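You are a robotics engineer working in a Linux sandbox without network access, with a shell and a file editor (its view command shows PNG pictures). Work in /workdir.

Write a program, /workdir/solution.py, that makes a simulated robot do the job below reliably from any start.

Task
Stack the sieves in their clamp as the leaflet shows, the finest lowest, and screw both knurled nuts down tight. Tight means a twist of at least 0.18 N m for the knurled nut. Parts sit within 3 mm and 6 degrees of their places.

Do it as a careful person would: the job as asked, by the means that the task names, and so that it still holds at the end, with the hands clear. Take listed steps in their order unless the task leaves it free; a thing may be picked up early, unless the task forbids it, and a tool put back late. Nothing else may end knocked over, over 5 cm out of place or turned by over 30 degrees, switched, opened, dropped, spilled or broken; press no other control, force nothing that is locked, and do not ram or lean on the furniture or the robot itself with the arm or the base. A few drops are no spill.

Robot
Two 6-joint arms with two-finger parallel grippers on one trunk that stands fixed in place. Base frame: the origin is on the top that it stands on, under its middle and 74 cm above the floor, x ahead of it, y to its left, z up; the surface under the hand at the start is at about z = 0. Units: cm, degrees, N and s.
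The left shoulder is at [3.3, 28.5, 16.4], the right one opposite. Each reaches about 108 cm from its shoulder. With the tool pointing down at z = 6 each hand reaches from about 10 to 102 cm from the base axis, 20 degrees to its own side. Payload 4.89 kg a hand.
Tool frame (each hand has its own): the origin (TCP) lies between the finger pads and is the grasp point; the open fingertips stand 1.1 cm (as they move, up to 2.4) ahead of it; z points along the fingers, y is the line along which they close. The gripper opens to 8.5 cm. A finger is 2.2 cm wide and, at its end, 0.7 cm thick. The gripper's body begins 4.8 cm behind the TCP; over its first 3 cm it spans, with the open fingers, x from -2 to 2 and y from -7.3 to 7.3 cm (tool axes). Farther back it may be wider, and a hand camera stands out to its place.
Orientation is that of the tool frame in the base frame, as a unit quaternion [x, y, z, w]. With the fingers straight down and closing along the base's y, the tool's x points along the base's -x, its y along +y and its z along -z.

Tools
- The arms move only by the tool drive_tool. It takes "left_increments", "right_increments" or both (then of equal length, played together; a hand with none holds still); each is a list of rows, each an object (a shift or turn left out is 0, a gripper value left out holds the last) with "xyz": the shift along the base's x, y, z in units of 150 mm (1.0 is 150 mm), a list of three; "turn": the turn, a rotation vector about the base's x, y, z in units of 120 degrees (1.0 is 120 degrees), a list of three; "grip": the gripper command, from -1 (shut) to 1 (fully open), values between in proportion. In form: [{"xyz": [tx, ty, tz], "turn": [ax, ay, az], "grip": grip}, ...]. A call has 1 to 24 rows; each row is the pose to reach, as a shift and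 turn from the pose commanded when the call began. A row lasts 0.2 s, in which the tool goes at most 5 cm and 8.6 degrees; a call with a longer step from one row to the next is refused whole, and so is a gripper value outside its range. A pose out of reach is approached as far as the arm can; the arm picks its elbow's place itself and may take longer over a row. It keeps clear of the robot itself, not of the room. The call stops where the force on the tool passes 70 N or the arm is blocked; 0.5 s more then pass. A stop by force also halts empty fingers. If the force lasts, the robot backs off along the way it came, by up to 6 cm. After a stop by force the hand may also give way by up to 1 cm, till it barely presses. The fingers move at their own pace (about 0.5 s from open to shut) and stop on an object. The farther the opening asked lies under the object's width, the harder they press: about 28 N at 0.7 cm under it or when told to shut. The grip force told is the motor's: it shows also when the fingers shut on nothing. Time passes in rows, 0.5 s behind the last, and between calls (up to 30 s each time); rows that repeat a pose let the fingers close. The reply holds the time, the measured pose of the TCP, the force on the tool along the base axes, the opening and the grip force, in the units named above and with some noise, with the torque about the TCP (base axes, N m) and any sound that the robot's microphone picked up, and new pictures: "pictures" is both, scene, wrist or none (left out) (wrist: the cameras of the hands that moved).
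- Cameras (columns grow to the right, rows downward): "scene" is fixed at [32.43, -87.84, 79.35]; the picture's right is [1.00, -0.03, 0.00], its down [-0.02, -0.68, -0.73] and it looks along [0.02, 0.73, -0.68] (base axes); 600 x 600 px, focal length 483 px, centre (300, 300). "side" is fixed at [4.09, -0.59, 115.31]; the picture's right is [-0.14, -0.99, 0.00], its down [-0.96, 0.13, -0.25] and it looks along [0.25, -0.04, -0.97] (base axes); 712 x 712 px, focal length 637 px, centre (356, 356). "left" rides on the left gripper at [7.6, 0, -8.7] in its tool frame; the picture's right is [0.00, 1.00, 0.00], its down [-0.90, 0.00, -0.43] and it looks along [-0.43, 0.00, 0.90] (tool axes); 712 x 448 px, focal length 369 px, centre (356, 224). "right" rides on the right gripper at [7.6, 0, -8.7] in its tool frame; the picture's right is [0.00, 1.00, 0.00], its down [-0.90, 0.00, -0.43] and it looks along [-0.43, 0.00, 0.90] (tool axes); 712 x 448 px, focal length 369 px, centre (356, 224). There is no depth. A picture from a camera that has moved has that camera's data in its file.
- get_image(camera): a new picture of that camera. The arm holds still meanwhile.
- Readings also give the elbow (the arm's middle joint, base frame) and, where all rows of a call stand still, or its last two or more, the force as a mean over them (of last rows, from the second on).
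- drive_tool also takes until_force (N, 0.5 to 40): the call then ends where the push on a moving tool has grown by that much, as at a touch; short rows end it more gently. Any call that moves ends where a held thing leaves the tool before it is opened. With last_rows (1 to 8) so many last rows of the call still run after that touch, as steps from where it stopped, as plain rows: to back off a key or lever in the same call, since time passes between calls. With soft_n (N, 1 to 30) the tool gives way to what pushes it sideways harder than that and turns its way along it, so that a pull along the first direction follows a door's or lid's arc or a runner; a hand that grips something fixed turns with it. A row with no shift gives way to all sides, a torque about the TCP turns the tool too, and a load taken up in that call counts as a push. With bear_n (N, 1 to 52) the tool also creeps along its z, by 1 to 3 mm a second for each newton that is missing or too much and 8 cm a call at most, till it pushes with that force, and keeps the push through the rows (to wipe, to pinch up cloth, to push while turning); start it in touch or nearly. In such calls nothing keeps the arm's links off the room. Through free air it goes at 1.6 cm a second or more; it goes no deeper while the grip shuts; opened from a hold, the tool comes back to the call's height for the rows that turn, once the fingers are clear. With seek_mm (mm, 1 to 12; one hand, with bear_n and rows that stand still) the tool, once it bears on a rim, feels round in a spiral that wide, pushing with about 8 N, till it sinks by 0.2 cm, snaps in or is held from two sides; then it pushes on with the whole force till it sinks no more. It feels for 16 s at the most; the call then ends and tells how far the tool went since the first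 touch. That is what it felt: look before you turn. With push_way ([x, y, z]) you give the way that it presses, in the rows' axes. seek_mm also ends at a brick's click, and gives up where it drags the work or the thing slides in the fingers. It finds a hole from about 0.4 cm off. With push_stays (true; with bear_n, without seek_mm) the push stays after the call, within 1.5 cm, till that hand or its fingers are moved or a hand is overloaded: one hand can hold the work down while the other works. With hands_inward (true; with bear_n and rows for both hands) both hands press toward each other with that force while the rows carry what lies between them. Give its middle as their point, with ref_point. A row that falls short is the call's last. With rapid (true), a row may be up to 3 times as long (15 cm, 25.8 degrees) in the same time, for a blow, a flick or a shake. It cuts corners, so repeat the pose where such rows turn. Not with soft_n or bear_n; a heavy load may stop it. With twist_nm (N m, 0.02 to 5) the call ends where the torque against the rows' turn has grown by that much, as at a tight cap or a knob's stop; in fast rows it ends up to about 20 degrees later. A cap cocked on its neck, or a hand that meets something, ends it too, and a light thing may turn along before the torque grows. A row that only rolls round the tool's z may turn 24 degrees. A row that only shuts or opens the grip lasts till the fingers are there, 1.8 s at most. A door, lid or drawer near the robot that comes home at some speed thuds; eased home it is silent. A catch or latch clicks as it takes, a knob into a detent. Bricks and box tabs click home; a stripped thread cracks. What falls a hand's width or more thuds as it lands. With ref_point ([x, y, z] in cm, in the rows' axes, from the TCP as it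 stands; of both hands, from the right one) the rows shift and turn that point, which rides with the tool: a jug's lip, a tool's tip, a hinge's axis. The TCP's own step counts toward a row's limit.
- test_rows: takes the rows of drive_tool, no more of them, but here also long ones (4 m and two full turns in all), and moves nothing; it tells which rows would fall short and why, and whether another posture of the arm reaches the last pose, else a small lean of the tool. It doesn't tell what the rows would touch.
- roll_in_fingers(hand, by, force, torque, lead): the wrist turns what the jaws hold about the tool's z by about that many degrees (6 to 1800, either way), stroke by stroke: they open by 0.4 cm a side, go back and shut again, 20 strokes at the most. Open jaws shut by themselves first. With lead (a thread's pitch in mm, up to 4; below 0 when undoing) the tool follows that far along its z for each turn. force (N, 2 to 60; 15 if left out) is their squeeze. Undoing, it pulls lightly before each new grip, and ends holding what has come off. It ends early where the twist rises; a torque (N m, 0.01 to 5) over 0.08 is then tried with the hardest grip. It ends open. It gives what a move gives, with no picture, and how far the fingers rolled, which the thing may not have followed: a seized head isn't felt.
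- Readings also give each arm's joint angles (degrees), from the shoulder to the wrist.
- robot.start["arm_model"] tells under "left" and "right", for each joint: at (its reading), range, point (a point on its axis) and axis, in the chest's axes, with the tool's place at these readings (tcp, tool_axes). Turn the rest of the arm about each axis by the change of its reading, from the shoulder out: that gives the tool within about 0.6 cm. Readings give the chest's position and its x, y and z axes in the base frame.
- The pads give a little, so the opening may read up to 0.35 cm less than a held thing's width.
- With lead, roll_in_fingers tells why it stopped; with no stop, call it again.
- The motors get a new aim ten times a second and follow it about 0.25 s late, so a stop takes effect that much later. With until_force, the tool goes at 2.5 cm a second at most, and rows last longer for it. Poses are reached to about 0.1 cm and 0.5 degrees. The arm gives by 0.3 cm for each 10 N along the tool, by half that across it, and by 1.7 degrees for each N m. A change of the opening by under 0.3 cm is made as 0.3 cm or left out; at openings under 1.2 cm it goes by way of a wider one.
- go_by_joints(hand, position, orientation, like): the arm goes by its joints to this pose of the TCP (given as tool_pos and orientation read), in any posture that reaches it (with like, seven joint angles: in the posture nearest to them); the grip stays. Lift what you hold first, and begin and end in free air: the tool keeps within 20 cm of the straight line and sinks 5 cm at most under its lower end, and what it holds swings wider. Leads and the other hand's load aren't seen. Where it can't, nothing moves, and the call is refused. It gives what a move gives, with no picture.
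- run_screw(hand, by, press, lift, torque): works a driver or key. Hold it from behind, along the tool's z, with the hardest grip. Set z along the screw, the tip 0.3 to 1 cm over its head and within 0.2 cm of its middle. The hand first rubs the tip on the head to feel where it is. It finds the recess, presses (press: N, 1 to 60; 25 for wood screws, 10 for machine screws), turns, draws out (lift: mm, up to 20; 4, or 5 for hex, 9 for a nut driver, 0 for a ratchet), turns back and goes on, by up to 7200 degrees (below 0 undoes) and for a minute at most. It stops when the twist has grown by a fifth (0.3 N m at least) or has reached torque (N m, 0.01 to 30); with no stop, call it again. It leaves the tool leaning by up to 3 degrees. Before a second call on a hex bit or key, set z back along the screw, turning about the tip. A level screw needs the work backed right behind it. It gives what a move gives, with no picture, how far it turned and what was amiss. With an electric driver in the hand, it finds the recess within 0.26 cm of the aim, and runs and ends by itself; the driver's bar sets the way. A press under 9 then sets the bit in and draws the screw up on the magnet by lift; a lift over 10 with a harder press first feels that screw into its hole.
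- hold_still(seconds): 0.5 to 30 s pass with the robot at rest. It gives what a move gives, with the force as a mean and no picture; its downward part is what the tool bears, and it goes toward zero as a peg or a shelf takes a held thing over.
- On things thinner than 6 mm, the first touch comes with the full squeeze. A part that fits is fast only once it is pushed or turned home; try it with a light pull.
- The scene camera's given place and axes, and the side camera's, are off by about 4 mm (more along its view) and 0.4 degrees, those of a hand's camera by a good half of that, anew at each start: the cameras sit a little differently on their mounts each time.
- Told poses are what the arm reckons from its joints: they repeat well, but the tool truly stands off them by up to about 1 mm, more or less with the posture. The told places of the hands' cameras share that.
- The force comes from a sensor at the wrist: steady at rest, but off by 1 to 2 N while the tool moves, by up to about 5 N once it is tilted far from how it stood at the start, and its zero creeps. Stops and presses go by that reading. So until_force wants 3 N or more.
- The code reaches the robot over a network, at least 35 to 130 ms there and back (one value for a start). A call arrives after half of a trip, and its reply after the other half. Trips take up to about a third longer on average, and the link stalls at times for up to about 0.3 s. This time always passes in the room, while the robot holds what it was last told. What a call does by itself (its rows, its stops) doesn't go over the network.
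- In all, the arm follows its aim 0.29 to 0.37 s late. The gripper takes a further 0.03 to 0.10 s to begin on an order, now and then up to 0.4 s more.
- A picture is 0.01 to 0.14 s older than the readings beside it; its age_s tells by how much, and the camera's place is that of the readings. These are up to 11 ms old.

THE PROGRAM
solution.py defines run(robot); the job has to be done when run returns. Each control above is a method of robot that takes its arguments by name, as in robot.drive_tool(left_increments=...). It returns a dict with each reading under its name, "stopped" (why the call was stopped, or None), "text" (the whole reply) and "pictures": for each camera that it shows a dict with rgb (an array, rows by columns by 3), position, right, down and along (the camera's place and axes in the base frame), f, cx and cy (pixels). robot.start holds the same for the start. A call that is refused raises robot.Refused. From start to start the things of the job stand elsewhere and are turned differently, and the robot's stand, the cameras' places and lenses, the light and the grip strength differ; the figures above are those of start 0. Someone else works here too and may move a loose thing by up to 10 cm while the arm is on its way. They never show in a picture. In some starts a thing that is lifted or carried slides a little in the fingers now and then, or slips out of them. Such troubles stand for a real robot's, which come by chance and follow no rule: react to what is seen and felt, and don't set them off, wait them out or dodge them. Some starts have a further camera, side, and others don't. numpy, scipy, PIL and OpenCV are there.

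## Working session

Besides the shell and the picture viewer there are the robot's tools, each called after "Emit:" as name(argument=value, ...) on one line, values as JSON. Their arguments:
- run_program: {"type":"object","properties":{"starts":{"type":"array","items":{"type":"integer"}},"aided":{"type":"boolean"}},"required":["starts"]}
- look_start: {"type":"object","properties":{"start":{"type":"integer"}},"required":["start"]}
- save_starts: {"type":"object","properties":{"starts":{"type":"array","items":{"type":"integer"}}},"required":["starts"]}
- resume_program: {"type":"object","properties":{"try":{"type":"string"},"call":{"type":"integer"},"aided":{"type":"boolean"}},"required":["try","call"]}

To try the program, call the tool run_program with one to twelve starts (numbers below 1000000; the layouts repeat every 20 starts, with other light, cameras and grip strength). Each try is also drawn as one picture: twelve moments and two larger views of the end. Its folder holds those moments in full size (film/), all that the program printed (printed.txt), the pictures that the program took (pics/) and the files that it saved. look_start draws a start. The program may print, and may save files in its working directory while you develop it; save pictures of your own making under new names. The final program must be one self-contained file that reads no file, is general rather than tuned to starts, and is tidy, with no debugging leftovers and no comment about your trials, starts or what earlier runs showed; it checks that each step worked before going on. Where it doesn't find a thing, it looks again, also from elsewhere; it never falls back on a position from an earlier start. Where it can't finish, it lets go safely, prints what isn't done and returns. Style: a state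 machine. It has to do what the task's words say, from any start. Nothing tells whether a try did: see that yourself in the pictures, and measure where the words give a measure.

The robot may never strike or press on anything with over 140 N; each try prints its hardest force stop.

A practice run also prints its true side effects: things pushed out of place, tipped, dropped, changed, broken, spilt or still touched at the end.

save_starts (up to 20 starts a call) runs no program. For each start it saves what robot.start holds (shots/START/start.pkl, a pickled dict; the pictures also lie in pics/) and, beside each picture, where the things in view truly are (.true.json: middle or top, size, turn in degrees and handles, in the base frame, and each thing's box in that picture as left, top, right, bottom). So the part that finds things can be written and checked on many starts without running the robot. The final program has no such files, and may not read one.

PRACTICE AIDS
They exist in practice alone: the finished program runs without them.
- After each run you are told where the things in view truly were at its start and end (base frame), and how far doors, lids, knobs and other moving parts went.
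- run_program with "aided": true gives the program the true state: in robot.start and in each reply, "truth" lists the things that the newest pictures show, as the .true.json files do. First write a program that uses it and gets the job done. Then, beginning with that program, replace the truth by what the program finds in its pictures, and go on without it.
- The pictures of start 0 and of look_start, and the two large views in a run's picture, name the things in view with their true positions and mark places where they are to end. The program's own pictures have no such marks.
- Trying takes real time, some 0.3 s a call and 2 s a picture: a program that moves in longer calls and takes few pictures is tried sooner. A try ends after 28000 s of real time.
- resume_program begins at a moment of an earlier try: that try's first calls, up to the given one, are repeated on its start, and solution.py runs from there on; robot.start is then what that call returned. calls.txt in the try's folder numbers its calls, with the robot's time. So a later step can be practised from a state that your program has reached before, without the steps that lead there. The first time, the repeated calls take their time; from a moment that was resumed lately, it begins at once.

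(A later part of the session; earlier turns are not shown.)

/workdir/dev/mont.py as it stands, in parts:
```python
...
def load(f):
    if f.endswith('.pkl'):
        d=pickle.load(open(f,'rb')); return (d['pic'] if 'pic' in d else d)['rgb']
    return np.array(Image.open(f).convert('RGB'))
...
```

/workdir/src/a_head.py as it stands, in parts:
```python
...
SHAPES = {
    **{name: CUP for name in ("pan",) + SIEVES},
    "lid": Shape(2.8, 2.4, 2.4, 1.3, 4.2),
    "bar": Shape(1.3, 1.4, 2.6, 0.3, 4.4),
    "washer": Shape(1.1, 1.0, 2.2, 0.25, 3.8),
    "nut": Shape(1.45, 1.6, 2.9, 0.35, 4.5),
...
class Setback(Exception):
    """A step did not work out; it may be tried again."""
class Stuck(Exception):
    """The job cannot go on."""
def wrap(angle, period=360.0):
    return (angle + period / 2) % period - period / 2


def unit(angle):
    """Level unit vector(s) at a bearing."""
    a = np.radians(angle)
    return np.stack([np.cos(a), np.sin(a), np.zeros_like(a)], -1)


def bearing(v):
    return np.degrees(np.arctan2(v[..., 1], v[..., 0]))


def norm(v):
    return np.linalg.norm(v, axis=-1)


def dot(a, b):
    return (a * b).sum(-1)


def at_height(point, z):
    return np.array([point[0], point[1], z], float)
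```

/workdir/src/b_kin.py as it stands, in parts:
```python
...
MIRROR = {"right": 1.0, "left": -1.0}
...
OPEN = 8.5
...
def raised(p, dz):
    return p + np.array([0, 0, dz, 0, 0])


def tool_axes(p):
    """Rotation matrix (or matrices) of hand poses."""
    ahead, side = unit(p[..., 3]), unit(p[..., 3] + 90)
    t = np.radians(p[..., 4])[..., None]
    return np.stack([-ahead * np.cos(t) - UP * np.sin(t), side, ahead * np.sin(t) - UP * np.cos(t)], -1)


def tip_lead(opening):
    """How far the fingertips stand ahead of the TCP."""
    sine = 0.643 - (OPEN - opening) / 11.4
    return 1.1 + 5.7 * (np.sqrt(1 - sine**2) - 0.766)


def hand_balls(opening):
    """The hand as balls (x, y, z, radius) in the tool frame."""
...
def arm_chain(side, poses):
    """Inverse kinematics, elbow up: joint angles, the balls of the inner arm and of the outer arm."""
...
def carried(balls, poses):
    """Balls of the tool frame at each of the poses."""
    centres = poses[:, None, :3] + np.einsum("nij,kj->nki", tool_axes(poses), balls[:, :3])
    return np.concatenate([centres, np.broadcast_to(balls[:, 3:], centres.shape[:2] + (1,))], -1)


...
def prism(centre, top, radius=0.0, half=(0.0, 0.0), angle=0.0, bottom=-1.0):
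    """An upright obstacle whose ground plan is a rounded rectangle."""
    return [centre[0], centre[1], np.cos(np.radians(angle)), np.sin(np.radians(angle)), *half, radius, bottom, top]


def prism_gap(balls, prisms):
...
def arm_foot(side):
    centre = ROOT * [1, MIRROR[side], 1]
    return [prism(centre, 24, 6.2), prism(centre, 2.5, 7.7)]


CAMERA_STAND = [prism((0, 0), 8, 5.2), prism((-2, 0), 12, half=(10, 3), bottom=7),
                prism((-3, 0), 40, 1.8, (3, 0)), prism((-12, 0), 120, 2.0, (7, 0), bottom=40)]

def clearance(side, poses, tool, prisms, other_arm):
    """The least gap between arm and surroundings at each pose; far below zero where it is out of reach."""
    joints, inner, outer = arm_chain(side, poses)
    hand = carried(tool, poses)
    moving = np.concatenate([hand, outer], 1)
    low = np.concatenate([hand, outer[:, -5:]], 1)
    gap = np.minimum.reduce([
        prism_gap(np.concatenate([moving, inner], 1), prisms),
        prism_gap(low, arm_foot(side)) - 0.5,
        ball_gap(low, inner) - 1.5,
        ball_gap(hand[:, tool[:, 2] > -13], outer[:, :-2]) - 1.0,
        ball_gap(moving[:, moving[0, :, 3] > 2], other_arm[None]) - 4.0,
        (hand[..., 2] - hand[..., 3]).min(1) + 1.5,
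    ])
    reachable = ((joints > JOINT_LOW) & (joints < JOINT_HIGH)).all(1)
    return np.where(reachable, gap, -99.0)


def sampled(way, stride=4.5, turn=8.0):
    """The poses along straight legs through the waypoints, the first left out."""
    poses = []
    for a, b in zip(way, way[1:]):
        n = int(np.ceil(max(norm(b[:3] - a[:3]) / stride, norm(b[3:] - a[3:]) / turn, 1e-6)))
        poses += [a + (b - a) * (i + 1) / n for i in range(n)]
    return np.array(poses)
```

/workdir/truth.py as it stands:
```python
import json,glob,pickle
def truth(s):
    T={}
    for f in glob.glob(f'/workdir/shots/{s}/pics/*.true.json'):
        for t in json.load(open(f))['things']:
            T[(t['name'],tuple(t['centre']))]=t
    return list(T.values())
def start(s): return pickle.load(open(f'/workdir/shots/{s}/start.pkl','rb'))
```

View /workdir/pics/m2.png

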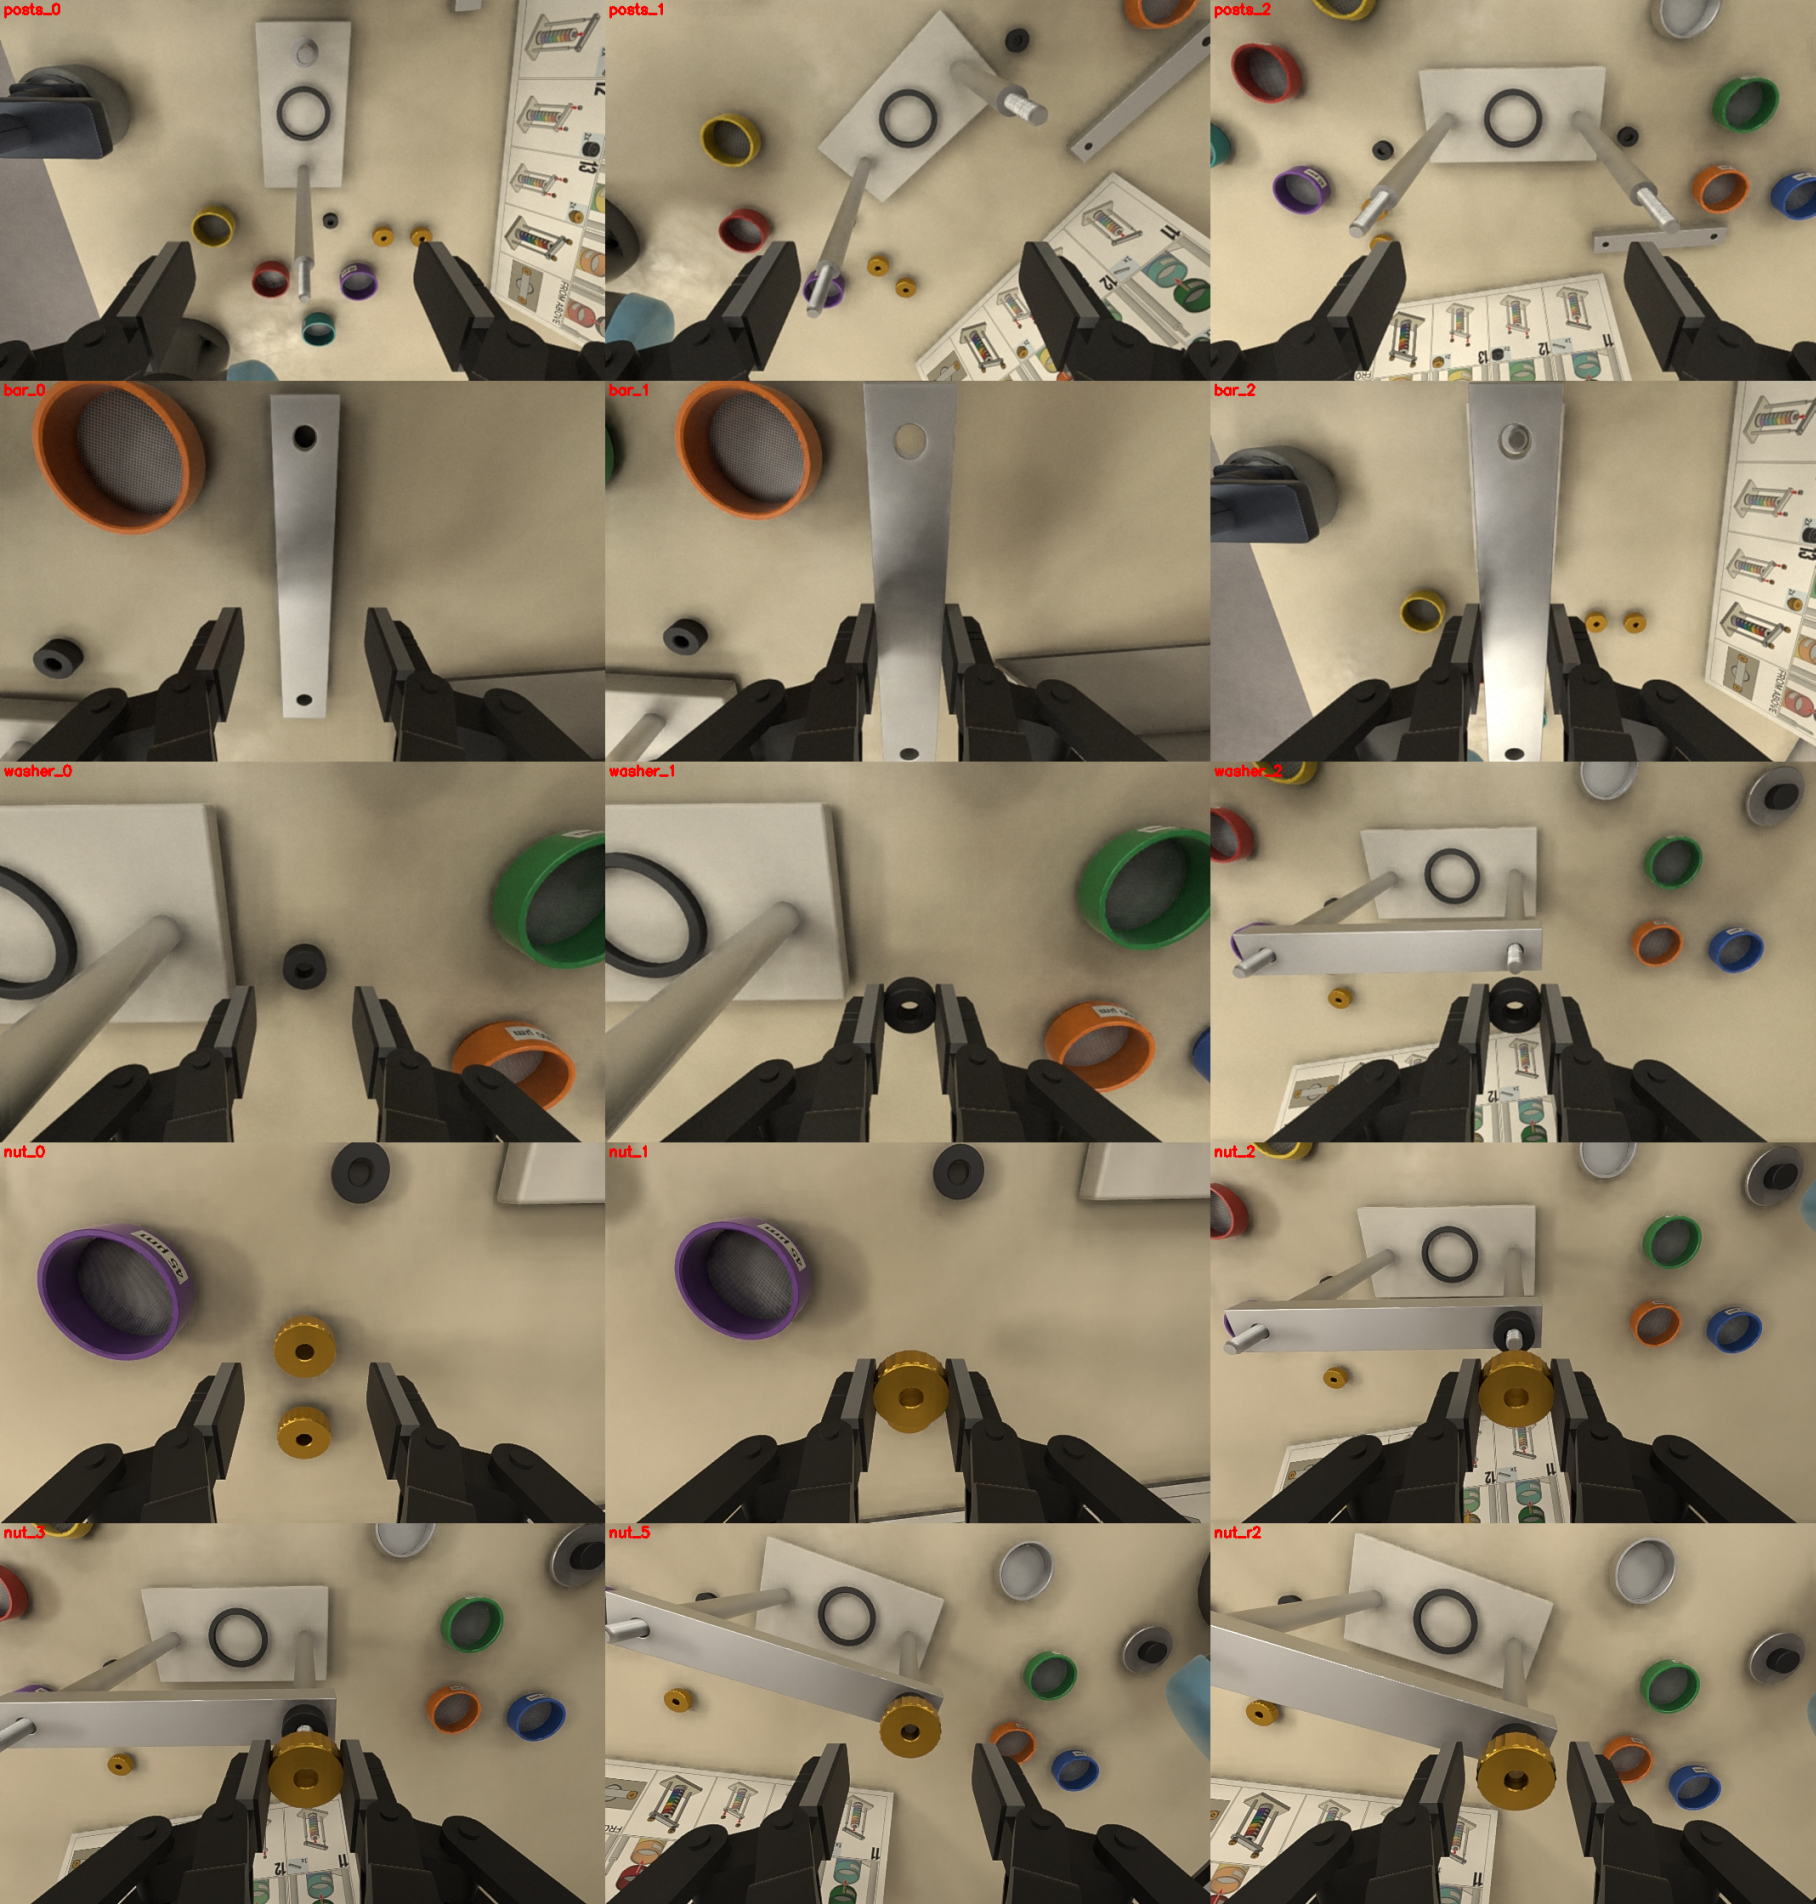

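View /workdir/pics/m.png

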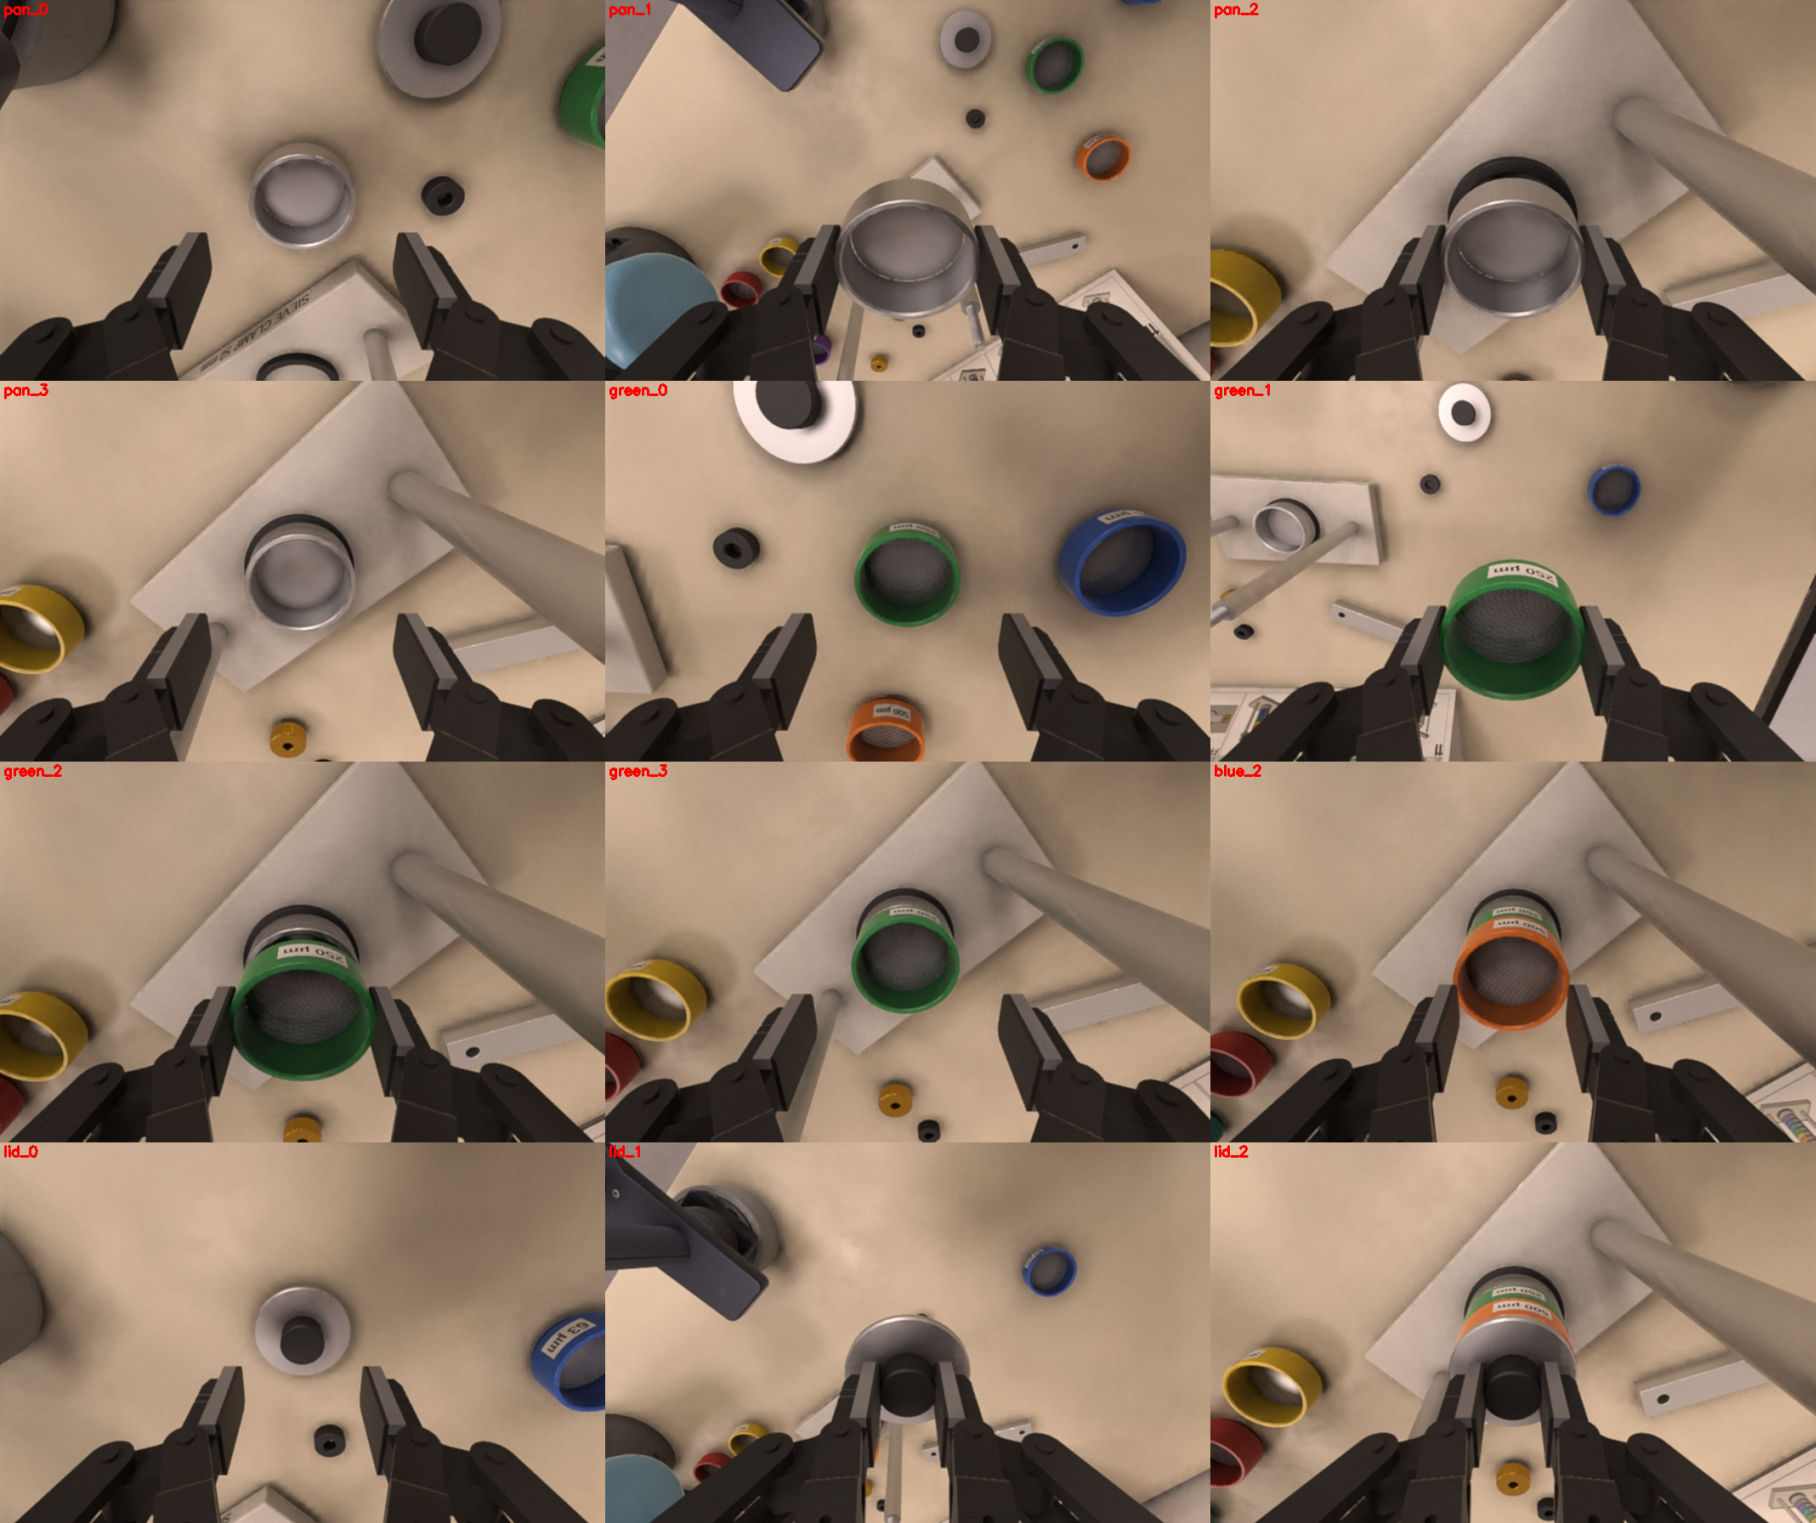

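```bash
cd /workdir; df -h . | tail -1; ls runs/006_start12/pics | head -12; cat runs/006_start12/pics/$(ls runs/006_start12/pics | grep json | sed -n 9p) | head -c 900; echo; head -12 runs/006_start12/calls.txt | cut -c1-220; python3 -c "
from truth import *
s=start(0)
print([ (j['range']) for j in s['arm_model']['right']['joints']] if 'joints' in s['arm_model']['right'] else s['arm_model']['right'])
print(s.keys())
print({k:v for k,v in s['pictures']['left'].items() if k!='rgb'})
"; cat dev/t_kin.py | head -70
```

```text
/dev/vda        252G  1.8G   80G   3% /
000_left.json
000_left.png
000_right.json
000_right.png
000_scene.json
000_scene.png
000_side.json
000_side.png
007_right.json
007_right.png
011_left.json
011_left.png
{"position": [41.41, 26.81, 14.68], "right": [0.996, 0.0895, -0.006], "down": [0.0833, -0.8981, 0.4318], "along": [0.0334, -0.4305, -0.9019], "f": 368.9, "cx": 356.0, "cy": 224.0, "age_s": 0.114}
1 0.1 s test_rows
2 0.2 s test_rows
3 0.2 s test_rows
4 0.3 s test_rows
5 0.3 s test_rows
6 2.8 s drive_tool
7 2.9 s get_image
8 4.6 s drive_tool
9 7.8 s drive_tool
10 7.8 s get_image
11 9.7 s drive_tool
12 9.8 s get_image
{'at': [-17.92, 11.71, 0.0, 82.18, 93.92, 89.95, -17.81], 'range': [[-170.0, 170.0], [-95.0, 112.0], [0.0, 0.0], [2.0, 164.0], [-66.0, 273.0], [-170.0, 170.0], [-175.0, 175.0]], 'point': [[6.0, -42.0, 0.0], [10.25, -28.87, 0.0], [10.25, -28.87, 0.0], [14.43, -43.99, 41.62], [51.64, -56.02, 38.96], [55.54, -43.94, 38.96], [65.07, -47.01, 28.96]], 'axis': [[0.0, 0.0, 1.0], [0.3077, 0.9515, 0.0], [0.0, 0.0, 0.0], [0.3077, 0.9515, 0.0], [-0.3077, -0.9515, 0.0], [-0.9515, 0.3077, -0.0004], [0.0006, 0.0007, -1.0]], 'slides': [False, False, False, False, False, False, False], 'tcp': [65.07, -47.0, 14.75], 'tool_axes': [[-1.0, 0.0019, -0.0006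], [0.0019, 1.0, 0.0007], [0.0006, 0.0007, -1.0]]}
dict_keys(['stopped', 'text', 'time_s', 'left_tool_pos', 'left_orientation', 'left_wrist_force', 'left_moment', 'left_grip_width', 'left_grip_force', 'left_joint angles', 'left_elbow', 'right_tool_pos', 'right_orientation', 'right_wrist_force', 'right_moment', 'right_grip_width', 'right_grip_force', 'right_joint angles', 'right_elbow', 'chest position', 'chest axes', 'pictures', 'arm_model'])
{'position': array([45.17, 19.04, 45.26]), 'right': array([-0.e+00,  1.e+00, -4.e-04]), 'down': array([9.025e-01, 2.000e-04, 4.306e-01]), 'along': array([ 4.306e-01, -3.000e-04, -9.025e-01]), 'f': 368.9, 'cx': 356.0, 'cy': 224.0, 'age_s': 0.039}
exec(open('/workdir/src/a_head.py').read()+open('/workdir/src/b_kin.py').read())
np.set_printoptions(precision=1,suppress=True,linewidth=150)
for side,p,q in [('left',[33.07,15.48,5.04,0,45],[41.1,23.4,156.5,216.7,117.6,31.7]),('left',[22.06,-1.87,28.08,-20,30],[63.8,-11.6,120.7,131.8,110.4,39.7]),('left',[43.8,-0.34,5.02,-116,0],[34.6,22.4,110.3,133,90.1,-81.5]),('right',[37.57,-17.4,2.63,0,0],[18.5,6.6,137.4,143.7,90.2,18.7]),('right',[25.93,7.13,25.67,-100,0],[53.3,4.7,98.2,102.1,89.9,153.1])]:
    j,i,o=arm_chain(side,np.array([p],float)); print(j[0],q)
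# feasibility of picks
import sys; sys.path.insert(0,'/workdir')
from truth import truth
import time
def park(side):
    p=np.array([[35,-66*MIRROR[side],36,-30*MIRROR[side],0.]]); j,i,o=arm_chain(side,p); return np.concatenate([i,o,carried(hand_balls(8.5),p)[:,-8:]],1)[0]
def key(n):
    for k in SHAPES:
        if k in n.split(): return k
for s in range(20):
    if s==14: continue
    T=truth(s); cl=[t for t in T if t['name']=='sieve clamp'][0]; C=np.array(cl['centre']); u=unit(float(cl['yaw']))
    clamp=[prism(C,2.5,half=BASE_HALF,angle=cl['yaw'])]+[prism(C+k*7*u,23.8,POST) for k in(1,-1)]
    lf=[t for t in T if t['name']=='leaflet'][0]
    out=[]
    for t in T:
        k=key(t['name'])
        if k is None: continue
        sh=SHAPES[k]
        obs=clamp+CAMERA_STAND+[prism(o['centre'],o['size'][2],SHAPES[key(o['name'])].radius) if 'bar' not in o['name'] else prism(o['centre'],1.4,half=(8.5,1.3),angle=o['yaw']) for o in T if o is not t and key(o['name'])]
        res=[]
        for side,other in(('left','right'),('right','left')):
            best=None
            for tilt in (0,15,-15,25,-25,35,-35,45,-45):
                hs=np.arange(-180,180,10.) if k!='bar' else np.array([t['yaw'],t['yaw']+180.])
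                P=np.array([[*t['centre'][:2],sh.pinch+tip_lead(sh.width),h,tilt] for h in hs])
                g=np.minimum(*[clearance(side,raised(P,dz),hand_balls(sh.opening),obs+arm_foot(other),park(other)) for dz in (0,5)])
                if (g>0.4).any(): best=(tilt,int((g>0.4).sum())); break
            res.append(best)
        if not any(r and r[0]==0 and r[1]>=(1 if k=='bar' else 12) for r in res): out.append((k,t['centre'][:2],res))
    pl=[]
    for side,other in(('left','right'),('right','left')):
        P=np.array([[*C[:2],4.9,cl['yaw']+45+90*i,0] for i in range(4)])
        pl.append(clearance(side,P,hand_balls(7),clamp[1:]+CAMERA_STAND+arm_foot(other),park(other)))
    print(s,'place',pl[0],pl[1],out)
```

```bash
cd /workdir; cat > dev/t_cam.py <<'EOF'
import pickle,glob,numpy as np
from scipy.spatial.transform import Rotation as Rot
np.set_printoptions(precision=3,suppress=True,linewidth=150)
a=np.array([-0.4306,0,0.9025]);a/=np.linalg.norm(a);r=np.array([0,1.,0]);d=np.cross(a,r);M=np.stack([r,d,a],1)
for f in sorted(glob.glob('runs/006_start12/*.pkl')):
    D=pickle.load(open(f,'rb'));p=D['pic'];l=D['last']
    h=min(('left','right'),key=lambda h:np.linalg.norm(np.array(l[h+'_tool_pos'])-p['position']))
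    R=Rot.from_quat(l[h+'_orientation']).as_matrix();C=np.stack([p['right'],p['down'],p['along']],1)
    print(f[-14:],h,R.T@(p['position']-l[h+'_tool_pos']),Rot.from_matrix(R.T@C@M.T).as_rotvec(degrees=True))
EOF
python3 dev/t_cam.py
```

```text
rt12/bar_0.pkl left [ 7.599 -0.045 -8.668] [-0.068 -0.013 -0.031]
rt12/bar_1.pkl left [ 7.6   -0.072 -8.689] [-0.137  0.019 -0.058]
rt12/bar_2.pkl left [ 7.622 -0.05  -8.669] [-0.005 -0.058 -0.022]
rt12/bar_3.pkl left [ 7.6   -0.054 -8.701] [ 0.059 -0.132 -0.043]
rt12/bar_4.pkl left [ 7.585 -0.05  -8.682] [-0.064  0.072 -0.003]
rt12/bar_5.pkl left [ 7.575 -0.065 -8.713] [ 0.049  0.029 -0.069]
rt12/nut_0.pkl right [ 7.513 -0.002 -8.705] [-0.016 -0.039 -0.055]
rt12/nut_1.pkl right [ 7.525 -0.022 -8.72 ] [-0.051  0.037 -0.033]
rt12/nut_2.pkl right [ 7.49   0.022 -8.74 ] [0.068 0.085 0.035]
rt12/nut_3.pkl right [ 7.533 -0.005 -8.735] [-0.042 -0.024  0.015]
rt12/nut_4.pkl right [ 7.505  0.035 -8.73 ] [-0.044  0.084 -0.02 ]
rt12/nut_5.pkl right [ 7.478 -0.026 -8.715] [ 0.032  0.093 -0.037]
t12/nut_r0.pkl right [ 7.618  0.045 -8.765] [-0.049  0.063 -0.044]
t12/nut_r1.pkl right [ 7.612  0.03  -8.714] [-0.04  -0.036 -0.12 ]
t12/nut_r2.pkl right [ 7.496  0.013 -8.724] [ 0.052  0.102 -0.018]
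12/posts_0.pkl left [ 7.606 -0.063 -8.679] [-0.032 -0.061 -0.019]
12/posts_1.pkl left [ 7.644 -0.011 -8.66 ] [ 0.045 -0.022 -0.053]
12/posts_2.pkl left [ 7.61   0.047 -8.68 ] [ 0.085  0.038 -0.043]
start12/r0.pkl right [ 7.536  0.022 -8.766] [0.092 0.066 0.032]
2/washer_0.pkl left [ 7.605  0.045 -8.69 ] [ 0.098 -0.075 -0.041]
2/washer_1.pkl left [ 7.627  0.043 -8.675] [-0.     0.006  0.068]
2/washer_2.pkl left [ 7.593  0.018 -8.666] [ 0.041  0.007 -0.012]
2/washer_3.pkl left [ 7.617  0.017 -8.655] [ 0.045  0.008 -0.013]
2/washer_4.pkl left [ 7.627  0.037 -8.655] [ 0.045 -0.005 -0.016]
2/washer_5.pkl left [ 7.647  0.017 -8.685] [ 0.073 -0.019 -0.025]
```

```bash
cd /workdir; python3 - <<'EOF'
s=open('src/b_kin.py').read()
s=s.replace('''def clearance(side, poses, tool, prisms, other_arm):''','''def clearance(side, poses, tool, prisms, other_arm, margin):''')
s=s.replace('''        prism_gap(np.concatenate([moving, inner], 1), prisms),''','''        prism_gap(np.concatenate([moving, inner], 1), prisms) - margin,''')
s=s.replace('''"""The least gap between arm and surroundings at each pose; far below zero where it is out of reach."""''','''"""The room to spare round the arm at each pose; far below zero where the pose is out of reach."""''')
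s=s.replace("def sampled(way, stride=4.5, turn=8.0):","def sampled(way, stride=4.5, turn=7.5):")
open('src/b_kin.py','w').write(s)
EOF
cat > src/e_arm.py <<'EOF'
# ---------------------------------------------------------------- moving one arm

MOST_CALLS = 900
ROWS = 22
TRAVEL_MARGIN = 1.5
TRAVEL_HEIGHTS = (14.0, 30.0, 36.0)
HUBS = ((42.0, -26.0), (38.0, -45.0), (44.0, -8.0))  # of the right arm


class Link:
    """The robot and its latest readings."""

    def __init__(self, robot):
        self.robot, self.readings, self.calls = robot, robot.start, 0

    def call(self, name, **arguments):
        self.calls += 1
        if self.calls == MOST_CALLS:
            raise Stuck("the job takes too many moves")
        try:
            reply = getattr(self.robot, name)(**arguments)
        except self.robot.Refused as why:
            raise Setback(f"{name} was refused: {why}") from None
        if "time_s" in reply:
            self.readings = reply
        return reply


class Arm:
    def __init__(self, link, side):
        self.link, self.side = link, side
        self.other = None
        self.load = None  # the part in the fingers
        self.mount = NOMINAL_MOUNT

    def reading(self, name):
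        return self.link.readings[f"{self.side}_{name}"]

    def frame(self):
        return np.array(self.reading("tool_pos")), Rotation.from_quat(self.reading("orientation")).as_matrix()

    def pose(self):
        point, axes = self.frame()
        heading = bearing(axes[:, 1]) - 90
        return pose(point, heading, np.degrees(np.arctan2(dot(axes[:, 2], unit(heading)), -axes[2, 2])))

    def tool(self):
        """The hand and its load as balls."""
        balls = hand_balls(np.clip(self.reading("grip_width"), 0, OPEN))
        return balls if self.load is None else np.vstack([balls, load_balls(self.load.kind)])

    def body(self, at=None):
        """The whole arm as balls in the base frame."""
        at = (self.pose() if at is None else at)[None]
        _, inner, outer = arm_chain(self.side, at)
        tool = self.tool()
        balls = np.concatenate([inner, outer, carried(tool[tool[:, 3] > 0.8], at)], 1)[0]
        return balls[np.isfinite(balls).all(1)]

    def play(self, poses, opening=None, pictures="none", **options):
        """Drive through the poses, a row each, until a call is stopped."""
        grip = {} if opening is None else {"grip": float(np.clip(2 * opening / OPEN - 1, -1, 1))}
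        chunks = np.array_split(poses, -(-len(poses) // ROWS))
        for chunk in chunks:
            point, axes = self.frame()
            turns = Rotation.from_matrix(tool_axes(chunk) @ axes.T).as_rotvec(degrees=True)
            rows = [{"xyz": ((p[:3] - point) / 15).tolist(), "turn": (turn / 120).tolist(), **grip}
                    for p, turn in zip(chunk, turns)]
            reply = self.link.call("drive_tool", **{f"{self.side}_increments": rows}, **options,
                                   pictures=pictures if chunk is chunks[-1] else "none")
            if reply["stopped"]:
                break
        return reply

    def follow(self, way, opening=None, look=False, stride=4.5):
        """Go through free air along the waypoints; with look, return the view from the last one."""
        poses, here = [], self.pose()
        for point in way:
            point = near_heading(point, here) if len(way) == 1 else point
            poses += [*sampled([here, point], stride), point]
            here = point
        reply = self.play(np.array(poses + [here] * look), opening, "wrist" if look else "none")
        if reply["stopped"]:
            raise Setback(f"the {self.side} arm was stopped: {reply['stopped']}")
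        miss = near_heading(self.pose(), here) - here
        if norm(miss[:3]) > 0.5 or norm(miss[3:]) > 2.5:
            raise Setback(f"the {self.side} hand fell short of its pose")
        return self.view(reply) if look else None

    def view(self, reply):
        return View(reply["pictures"][self.side], *self.frame(), self.mount, self.reading("grip_width"))

    def route(self, goal, prisms, tool):
        """The shortest free way to a pose out of a few plain ones, or None."""
        start, other = self.pose(), self.other.body()
        ways = []
        for turn in (0, -360, 360):
            end = near_heading(goal, start) + [0, 0, 0, turn, 0]
            if abs(end[3] - start[3]) > 350:
                continue
            ways.append([start, end])
            for height in (max(start[2], end[2]), *TRAVEL_HEIGHTS):
                up, over = (raised(p, max(height - p[2], 0)) for p in (start, end))
                ways.append([up, over, end])
                for (x, y), share in itertools.product(HUBS, (0.5, 0, 1)):
                    hub = pose((x, y * MIRROR[self.side], max(height, 14)), start[3] + share * (end[3] - start[3]))
                    ways.append([up, hub, over, end])
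        for way in sorted(ways, key=lambda way: len(sampled([start] + way))):
            rising = clearance(self.side, sampled([start, way[0]]), tool, FAR_AWAY, other, 0) > -2
            if rising.all() and (clearance(self.side, sampled(way), tool, prisms, other, TRAVEL_MARGIN) > 0).all():
                return [p for before, p in zip([start] + way, way) if norm(p - before) > 1e-6] or [way[-1]]
        return None


def near_heading(p, other):
    """The same pose, its heading within half a turn of the other's."""
    return pose(p[:3], other[3] + wrap(p[3] - other[3]), p[4])


def load_balls(kind):
    shape = SHAPES[kind]
    z = tip_lead(shape.width) + shape.pinch - shape.height / 2
    if kind == "bar":
        return np.array([(x, 0, z, 1.4) for x in np.linspace(-7.3, 7.3, 9)])
    rim = max(shape.radius - 1.3, 0)
    return np.array([(*(rim * unit(a))[:2], z, min(shape.radius, 1.4)) for a in np.arange(0.0, 360, 45)])


FAR_AWAY = [prism((1000, 0), 0)]
EOF
cat > dev/harness.py <<'EOF'


# ================= development harness (not part of the final program)
import pickle as _pickle, time as _time
class _Recorder:
    def __init__(s, robot, limit):
        s._r=robot; s._t0=_time.time(); s._limit=limit; s._hard=0
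        s.Refused=robot.Refused; s.start=robot.start; s._n=0
        s._f=open('log.pkl','wb'); s._dump('start',{},robot.start)
    def _dump(s,name,k,r):
        if isinstance(r,dict):
            r=dict(r); r['pictures']={c:{a:b for a,b in p.items() if a!='rgb'} for c,p in (r.get('pictures') or {}).items()}
        _pickle.dump((s._n,name,k,r,_time.time()-s._t0),s._f); s._f.flush()
    def __getattr__(s,name):
        f=getattr(s._r,name)
        def call(**k):
            if _time.time()-s._t0>s._limit or s._hard>5: raise SystemExit('guard')
            s._n+=1
            try: r=f(**k)
            except s._r.Refused as e:
                s._dump(name,k,'REFUSED '+str(e)); raise
            s._dump(name,k,r)
            if r.get('stopped') and 'limit' in r['stopped']: s._hard+=1
            return r
        return call
_run=run
def run(robot):
    rec=_Recorder(robot,_LIMIT)
    try: _run(rec)
    except SystemExit as e: print('EXIT',e)
    print('real %d s, %d calls'%(_time.time()-rec._t0,rec._n))
EOF
cat > dev/e4.py <<'EOF'
NOMINAL_MOUNT=None
def View(*a): return None
def run(robot):
    link=Link(robot); A={s:Arm(link,s) for s in MIRROR}; A['left'].other=A['right']; A['right'].other=A['left']
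    slab=[prism((40,0),26.0,half=(20,30))]
    def go(a,goal,prisms,opening=None,look=True):
        way=a.route(goal,prisms+CAMERA_STAND+arm_foot(a.other.side),hand_balls(8.5))
        if way is None: print('no way',a.side,goal.round(0)); return False
        a.follow(way,opening,look); return True
    park=lambda a: pose((35,-64*MIRROR[a.side],36),-30*MIRROR[a.side])
    go(A['right'],park(A['right']),slab,look=False)
    go(A['left'],pose((50,6,37),0,-25),slab); go(A['left'],pose((38,26,37),0,-25),slab); go(A['left'],park(A['left']),slab,look=False)
    go(A['right'],pose((38,-38,37),0,-25),slab); go(A['right'],pose((50,-18,37),0,-25),slab)
    T={}
    for r in [robot.start]+LOGT:
        for t in r.get('truth') or []: T[(t['name'],round(t['centre'][0]),round(t['centre'][1]))]=t
    T=list(T.values()); get=lambda n:[t for t in T if n in t['name']]
    cl=get('sieve clamp')[0]; C=np.array(cl['centre'])
    if cl['tilt']>5: return
    lf=get('leaflet')[0]
    obs=[prism(C,24.2,1.0,(7,0),cl['yaw']),prism(lf['centre'],26.5,half=(21,9.6),angle=lf['yaw'])]
    for s in ('right','left'):
        a=A[s]
        f=cl['yaw']+90.
        for h in (f+45,f-45): go(a,pose(at_height(C,29),h),obs)
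        names=['pan','lid','washer','nut','clamp bar','yellow','orange','purple','teal']
        n=0
        for name in names:
            for t in get(name)[:1]:
                if (t['centre'][1]<-9)!=(s=='right') or n>=4: continue
                hs=(t['yaw']+0.,t['yaw']+180.) if 'bar' in name else (0.,45.,-45.,90.,-90.)
                for h in hs:
                    g=pose(at_height(t['centre'],8),h)
                    if clearance(s,g[None],hand_balls(8.5),obs+CAMERA_STAND,a.other.body(),1.5)[0]>0:
                        n+=go(a,g,obs); break
        if s=='right': go(a,park(a),obs,look=False)
LOGT=[]
_c=Link.call
def _call(s,name,**k):
    r=_c(s,name,**k); LOGT.append({'truth':r.get('truth')}); return r
Link.call=_call
_LIMIT=200
EOF
cat src/a_head.py src/b_kin.py src/e_arm.py dev/e4.py dev/harness.py > solution.py
cat > dev/fake.py <<'EOF'
import sys,numpy as np,pickle,time
sys.path.insert(0,'/workdir')
from truth import *
from scipy.spatial.transform import Rotation as Rot
class Fake:
    class Refused(Exception): pass
    def __init__(s,n):
        s.start=start(n); s.start['truth']=truth(n); s.r=dict(s.start); s.t=0
    def drive_tool(s,**k):
        r=dict(s.r)
        for h in('left','right'):
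            rows=k.get(h+'_increments')
            if rows:
                assert len(rows)<=24
                P=np.array([[0,0,0]]+[x['xyz'] for x in rows])*15; V=np.array([[0,0,0]]+[x['turn'] for x in rows])*120
                assert np.linalg.norm(np.diff(P,axis=0),axis=1).max()<5; assert np.linalg.norm(np.diff(V,axis=0),axis=1).max()<8.6,np.linalg.norm(np.diff(V,axis=0),axis=1).max()
                r[h+'_tool_pos']=list(np.array(r[h+'_tool_pos'])+P[-1]); r[h+'_orientation']=list((Rot.from_rotvec(V[-1],degrees=True)*Rot.from_quat(r[h+'_orientation'])).as_quat())
                s.t+=0.2*len(rows)+0.6
        s.r=r; return r
if __name__=='__main__':
    import os; os.chdir('/tmp')
    g={}; exec(open('/workdir/solution.py').read(),g)
    for n in range(20):
        f=Fake(n); g['LOGT'].clear(); t=time.time(); g['run'](f); print(n,round(f.t),round(time.time()-t,1))
EOF
python3 dev/fake.py 2>&1 | tail -60
```

```text
no way left [35. 64. 36. 30.  0.]
real 1 s, 16 calls
7 41 1.0
no way right [ 35. -64.  36. -30.   0.]
no way left [35. 64. 36. 30.  0.]
no way right [ 38. -38.  37.   0. -25.]
no way right [ 50. -18.  37.   0. -25.]
no way left [ 31. -20.  29.  39.   0.]
real 1 s, 13 calls
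8 43 1.9
no way right [ 35. -64.  36. -30.   0.]
no way left [35. 64. 36. 30.  0.]
real 1 s, 17 calls
9 50 1.1
no way right [ 35. -64.  36. -30.   0.]
no way left [35. 64. 36. 30.  0.]
no way right [ 38. -38.  37.   0. -25.]
no way right [ 50. -18.  37.   0. -25.]
no way left [ 29. -20.  29.  64.   0.]
real 1 s, 12 calls
10 35 1.9
no way right [ 35. -64.  36. -30.   0.]
no way left [35. 64. 36. 30.  0.]
real 1 s, 15 calls
11 43 1.2
no way right [ 35. -64.  36. -30.   0.]
no way left [35. 64. 36. 30.  0.]
real 1 s, 16 calls
12 44 1.2
no way right [ 35. -64.  36. -30.   0.]
no way left [35. 64. 36. 30.  0.]
no way left [ 24. -10.  29.  42.   0.]
real 1 s, 16 calls
13 43 1.7
no way right [ 35. -64.  36. -30.   0.]
no way left [35. 64. 36. 30.  0.]
real 0 s, 4 calls
14 8 0.9
no way right [ 35. -64.  36. -30.   0.]
no way left [35. 64. 36. 30.  0.]
real 1 s, 16 calls
15 45 1.3
no way right [ 35. -64.  36. -30.   0.]
no way left [35. 64. 36. 30.  0.]
real 1 s, 15 calls
16 37 1.1
no way right [ 35. -64.  36. -30.   0.]
no way left [ 50.   6.  37.   0. -25.]
no way left [ 38.  26.  37.   0. -25.]
no way left [35. 64. 36. 30.  0.]
real 1 s, 14 calls
17 43 1.5
no way right [ 35. -64.  36. -30.   0.]
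no way left [35. 64. 36. 30.  0.]
real 1 s, 15 calls
18 39 1.0
no way right [ 35. -64.  36. -30.   0.]
no way left [35. 64. 36. 30.  0.]
real 1 s, 15 calls
19 40 1.1
```

```bash
cd /workdir; python3 - <<'EOF'
from truth import *
import numpy as np
for n in range(36):
    s=start(n); T=truth(n); c=[t for t in T if t['name']=='sieve clamp'][0]; l=[t for t in T if t['name']=='leaflet'][0]
    print(n,np.round(s['left_tool_pos']),np.round(s['right_tool_pos']),s['left_orientation'],c['centre'][:2],c['yaw'],l['centre'][:2],l['yaw'])
EOF
```

```text
0 [53. 19. 37.] [ 65. -47.  31.] [0.0, 1.0, 0.0, 0.0] [27.6, -8.9] -93.0 [64.8, -13.4] -91.0
1 [49. 37. 26.] [56. -5. 33.] [0.0, 1.0, 0.0, 0.0] [26.7, 0.6] -107.0 [59.4, 7.9] -79.0
2 [54. 15. 27.] [ 53. -27.  30.] [0.0, 1.0, 0.0, 0.0] [24.6, -9.7] -115.0 [62.8, -16.3] -87.0
3 [56.  6. 29.] [ 51. -50.  35.] [-0.001, 1.0, 0.0, 0.0] [26.5, -14.5] -126.0 [61.9, -5.5] -90.0
4 [65. 41. 31.] [56. -5. 33.] [0.001, 1.0, -0.001, 0.0] [24.5, 0.6] -94.0 [63.1, 3.6] -89.0
5 [64. 40. 30.] [ 54. -15.  28.] [0.0, 1.0, 0.0, 0.0] [28.4, -1.4] -94.0 [58.9, 9.9] -80.0
6 [59. 12. 28.] [ 55. -26.  28.] [0.001, 1.0, 0.0, 0.0] [26.8, -10.8] -96.0 [60.7, 0.1] -86.0
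7 [62. 22. 29.] [ 62. -45.  31.] [0.001, 1.0, 0.0, 0.0] [27.4, -9.9] -80.0 [63.0, 1.9] -98.0
8 [47. -7. 26.] [ 31. -79.  34.] [0.001, 1.0, 0.0, 0.001] [31.0, -20.5] -96.0 [61.9, -10.4] -97.0
9 [54. 15. 30.] [ 51. -23.  34.] [0.0, 1.0, 0.0, 0.0] [27.7, -10.0] -106.0 [61.6, -4.0] -86.0
10 [47. -6. 28.] [ 32. -75.  27.] [0.0, 1.0, 0.0, 0.0] [28.6, -19.5] -71.0 [61.5, -17.6] -93.0
11 [53. 41. 33.] [55. -9. 30.] [0.001, 1.0, 0.0, 0.0] [25.9, 1.1] -107.0 [61.2, 10.5] -89.0
12 [49. 36. 31.] [55. -9. 34.] [-0.001, 1.0, -0.001, 0.0] [26.0, 0.1] -89.0 [61.7, -6.0] -79.0
13 [60. 16. 30.] [ 52. -34.  35.] [0.001, 1.0, 0.0, -0.001] [23.9, -10.5] -93.0 [63.9, -8.9] -93.0
14 [61. 22. 28.] [ 52. -22.  34.] [0.0, 1.0, 0.0, 0.0] [52.7, 14.6] 131.0 [65.3, -21.0] -99.0
15 [52. 42. 36.] [47. -9. 36.] [0.001, 1.0, 0.0, 0.0] [28.8, -0.2] -116.0 [59.6, 6.3] -80.0
16 [57. 17. 34.] [ 55. -42.  37.] [0.0, 1.0, -0.001, 0.0] [26.3, -10.0] -76.0 [63.6, -3.1] -95.0
17 [51. 56. 28.] [47.  1. 32.] [0.001, 1.0, 0.0, 0.001] [29.0, 0.4] -110.0 [61.1, 1.7] -81.0
18 [54. 14. 34.] [ 55. -32.  36.] [0.001, 1.0, 0.0, 0.0] [28.8, -10.0] -84.0 [60.9, -22.3] -102.0
19 [56. 45. 31.] [ 55. -13.  34.] [0.001, 1.0, 0.0, 0.0] [23.6, -0.3] -71.0 [65.5, -9.7] -90.0
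20 [53. 17. 32.] [ 52. -35.  35.] [0.0, 1.0, 0.0, 0.0] [27.6, -8.9] -93.0 [64.8, -13.4] -91.0
21 [48. 29. 33.] [56. -8. 30.] [0.0, 1.0, -0.001, 0.0] [26.7, 0.6] -107.0 [59.4, 7.9] -79.0
22 [55. 13. 35.] [ 61. -45.  34.] [0.0, 1.0, 0.0, 0.0] [24.6, -9.7] -115.0 [62.8, -16.3] -87.0
23 [64.  9. 28.] [ 52. -39.  27.] [0.0, 1.0, 0.0, 0.0] [26.5, -14.5] -126.0 [61.9, -5.5] -90.0
24 [62. 42. 34.] [56. -8. 37.] [0.0, 1.0, 0.0, 0.0] [24.5, 0.6] -94.0 [63.1, 3.6] -89.0
25 [56. 39. 31.] [ 57. -18.  28.] [-0.001, 1.0, 0.0, -0.001] [28.4, -1.4] -94.0 [58.9, 9.9] -80.0
26 [53. 17. 31.] [ 53. -28.  27.] [-0.001, 1.0, 0.0, 0.0] [26.8, -10.8] -96.0 [60.7, 0.1] -86.0
27 [60. 15. 27.] [ 65. -37.  28.] [0.0, 1.0, 0.0, 0.001] [27.4, -9.9] -80.0 [63.0, 1.9] -98.0
28 [39. -3. 34.] [ 29. -76.  30.] [-0.003, 1.0, -0.002, 0.0] [31.0, -20.5] -96.0 [61.9, -10.4] -97.0
29 [53. 19. 36.] [ 53. -33.  30.] [0.0, 1.0, 0.0, 0.0] [27.7, -10.0] -106.0 [61.6, -4.0] -86.0
30 [39. -0. 37.] [ 17. -78.  29.] [0.0, 1.0, 0.0, 0.0] [28.6, -19.5] -71.0 [61.5, -17.6] -93.0
31 [57. 43. 33.] [56. -5. 35.] [0.0, 1.0, 0.0, 0.001] [25.9, 1.1] -107.0 [61.2, 10.5] -89.0
32 [47. 31. 37.] [ 55. -11.  33.] [0.001, 1.0, 0.0, 0.0] [26.0, 0.1] -89.0 [61.7, -6.0] -79.0
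33 [53. 18. 34.] [ 51. -23.  33.] [0.0, 1.0, 0.0, 0.0] [23.9, -10.5] -93.0 [63.9, -8.9] -93.0
34 [56. 31. 31.] [ 52. -21.  37.] [0.001, 1.0, 0.0, 0.0] [52.7, 14.6] 131.0 [65.3, -21.0] -99.0
35 [46. 39. 36.] [ 55. -12.  28.] [0.001, 1.0, 0.0, 0.0] [28.8, -0.2] -116.0 [59.6, 6.3] -80.0
```

```bash
cd /workdir; python3 - <<'EOF'
s=open('src/e_arm.py').read()
s=s.replace("hub = pose((x, y * MIRROR[self.side], max(height, 14)), start[3] + share * (end[3] - start[3]))",
"hub = pose((x, y * MIRROR[self.side], max(up[2], over[2])), start[3] + share * (end[3] - start[3]))")
open('src/e_arm.py','w').write(s)
s=open('dev/e4.py').read()
s=s.replace("slab=[prism((40,0),26.0,half=(20,30))]","slab=[prism((66,0),27.0,half=(10,45))]\n    for a in A.values(): p=a.pose(); p[2]=37; a.follow([p])")
s=s.replace("pose((35,-64*MIRROR[a.side],36),-30*MIRROR[a.side])","pose((46,-55*MIRROR[a.side],37),0)")
s=s.replace("go(A['right'],park(A['right']),slab,look=False)\n","go(A['right'],pose((38,-38,37),0,-25),slab)\n")
s=s.replace("go(A['right'],pose((38,-38,37),0,-25),slab); go(A['right'],pose((50","go(A['right'],pose((50")
open('dev/e4.py','w').write(s)
EOF
cat src/a_head.py src/b_kin.py src/e_arm.py dev/e4.py dev/harness.py > solution.py; python3 dev/fake.py 2>&1 | grep -v real | tr '\n' ';'
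```

```text
0 45 0.2;1 44 0.2;2 51 0.3;3 47 0.2;4 49 0.2;5 47 0.2;6 56 0.3;7 46 0.2;8 51 0.2;9 56 0.3;10 50 0.3;11 48 0.2;12 50 0.2;13 51 0.2;14 13 0.0;15 49 0.2;16 43 0.2;17 52 0.2;18 45 0.2;19 45 0.2;
```

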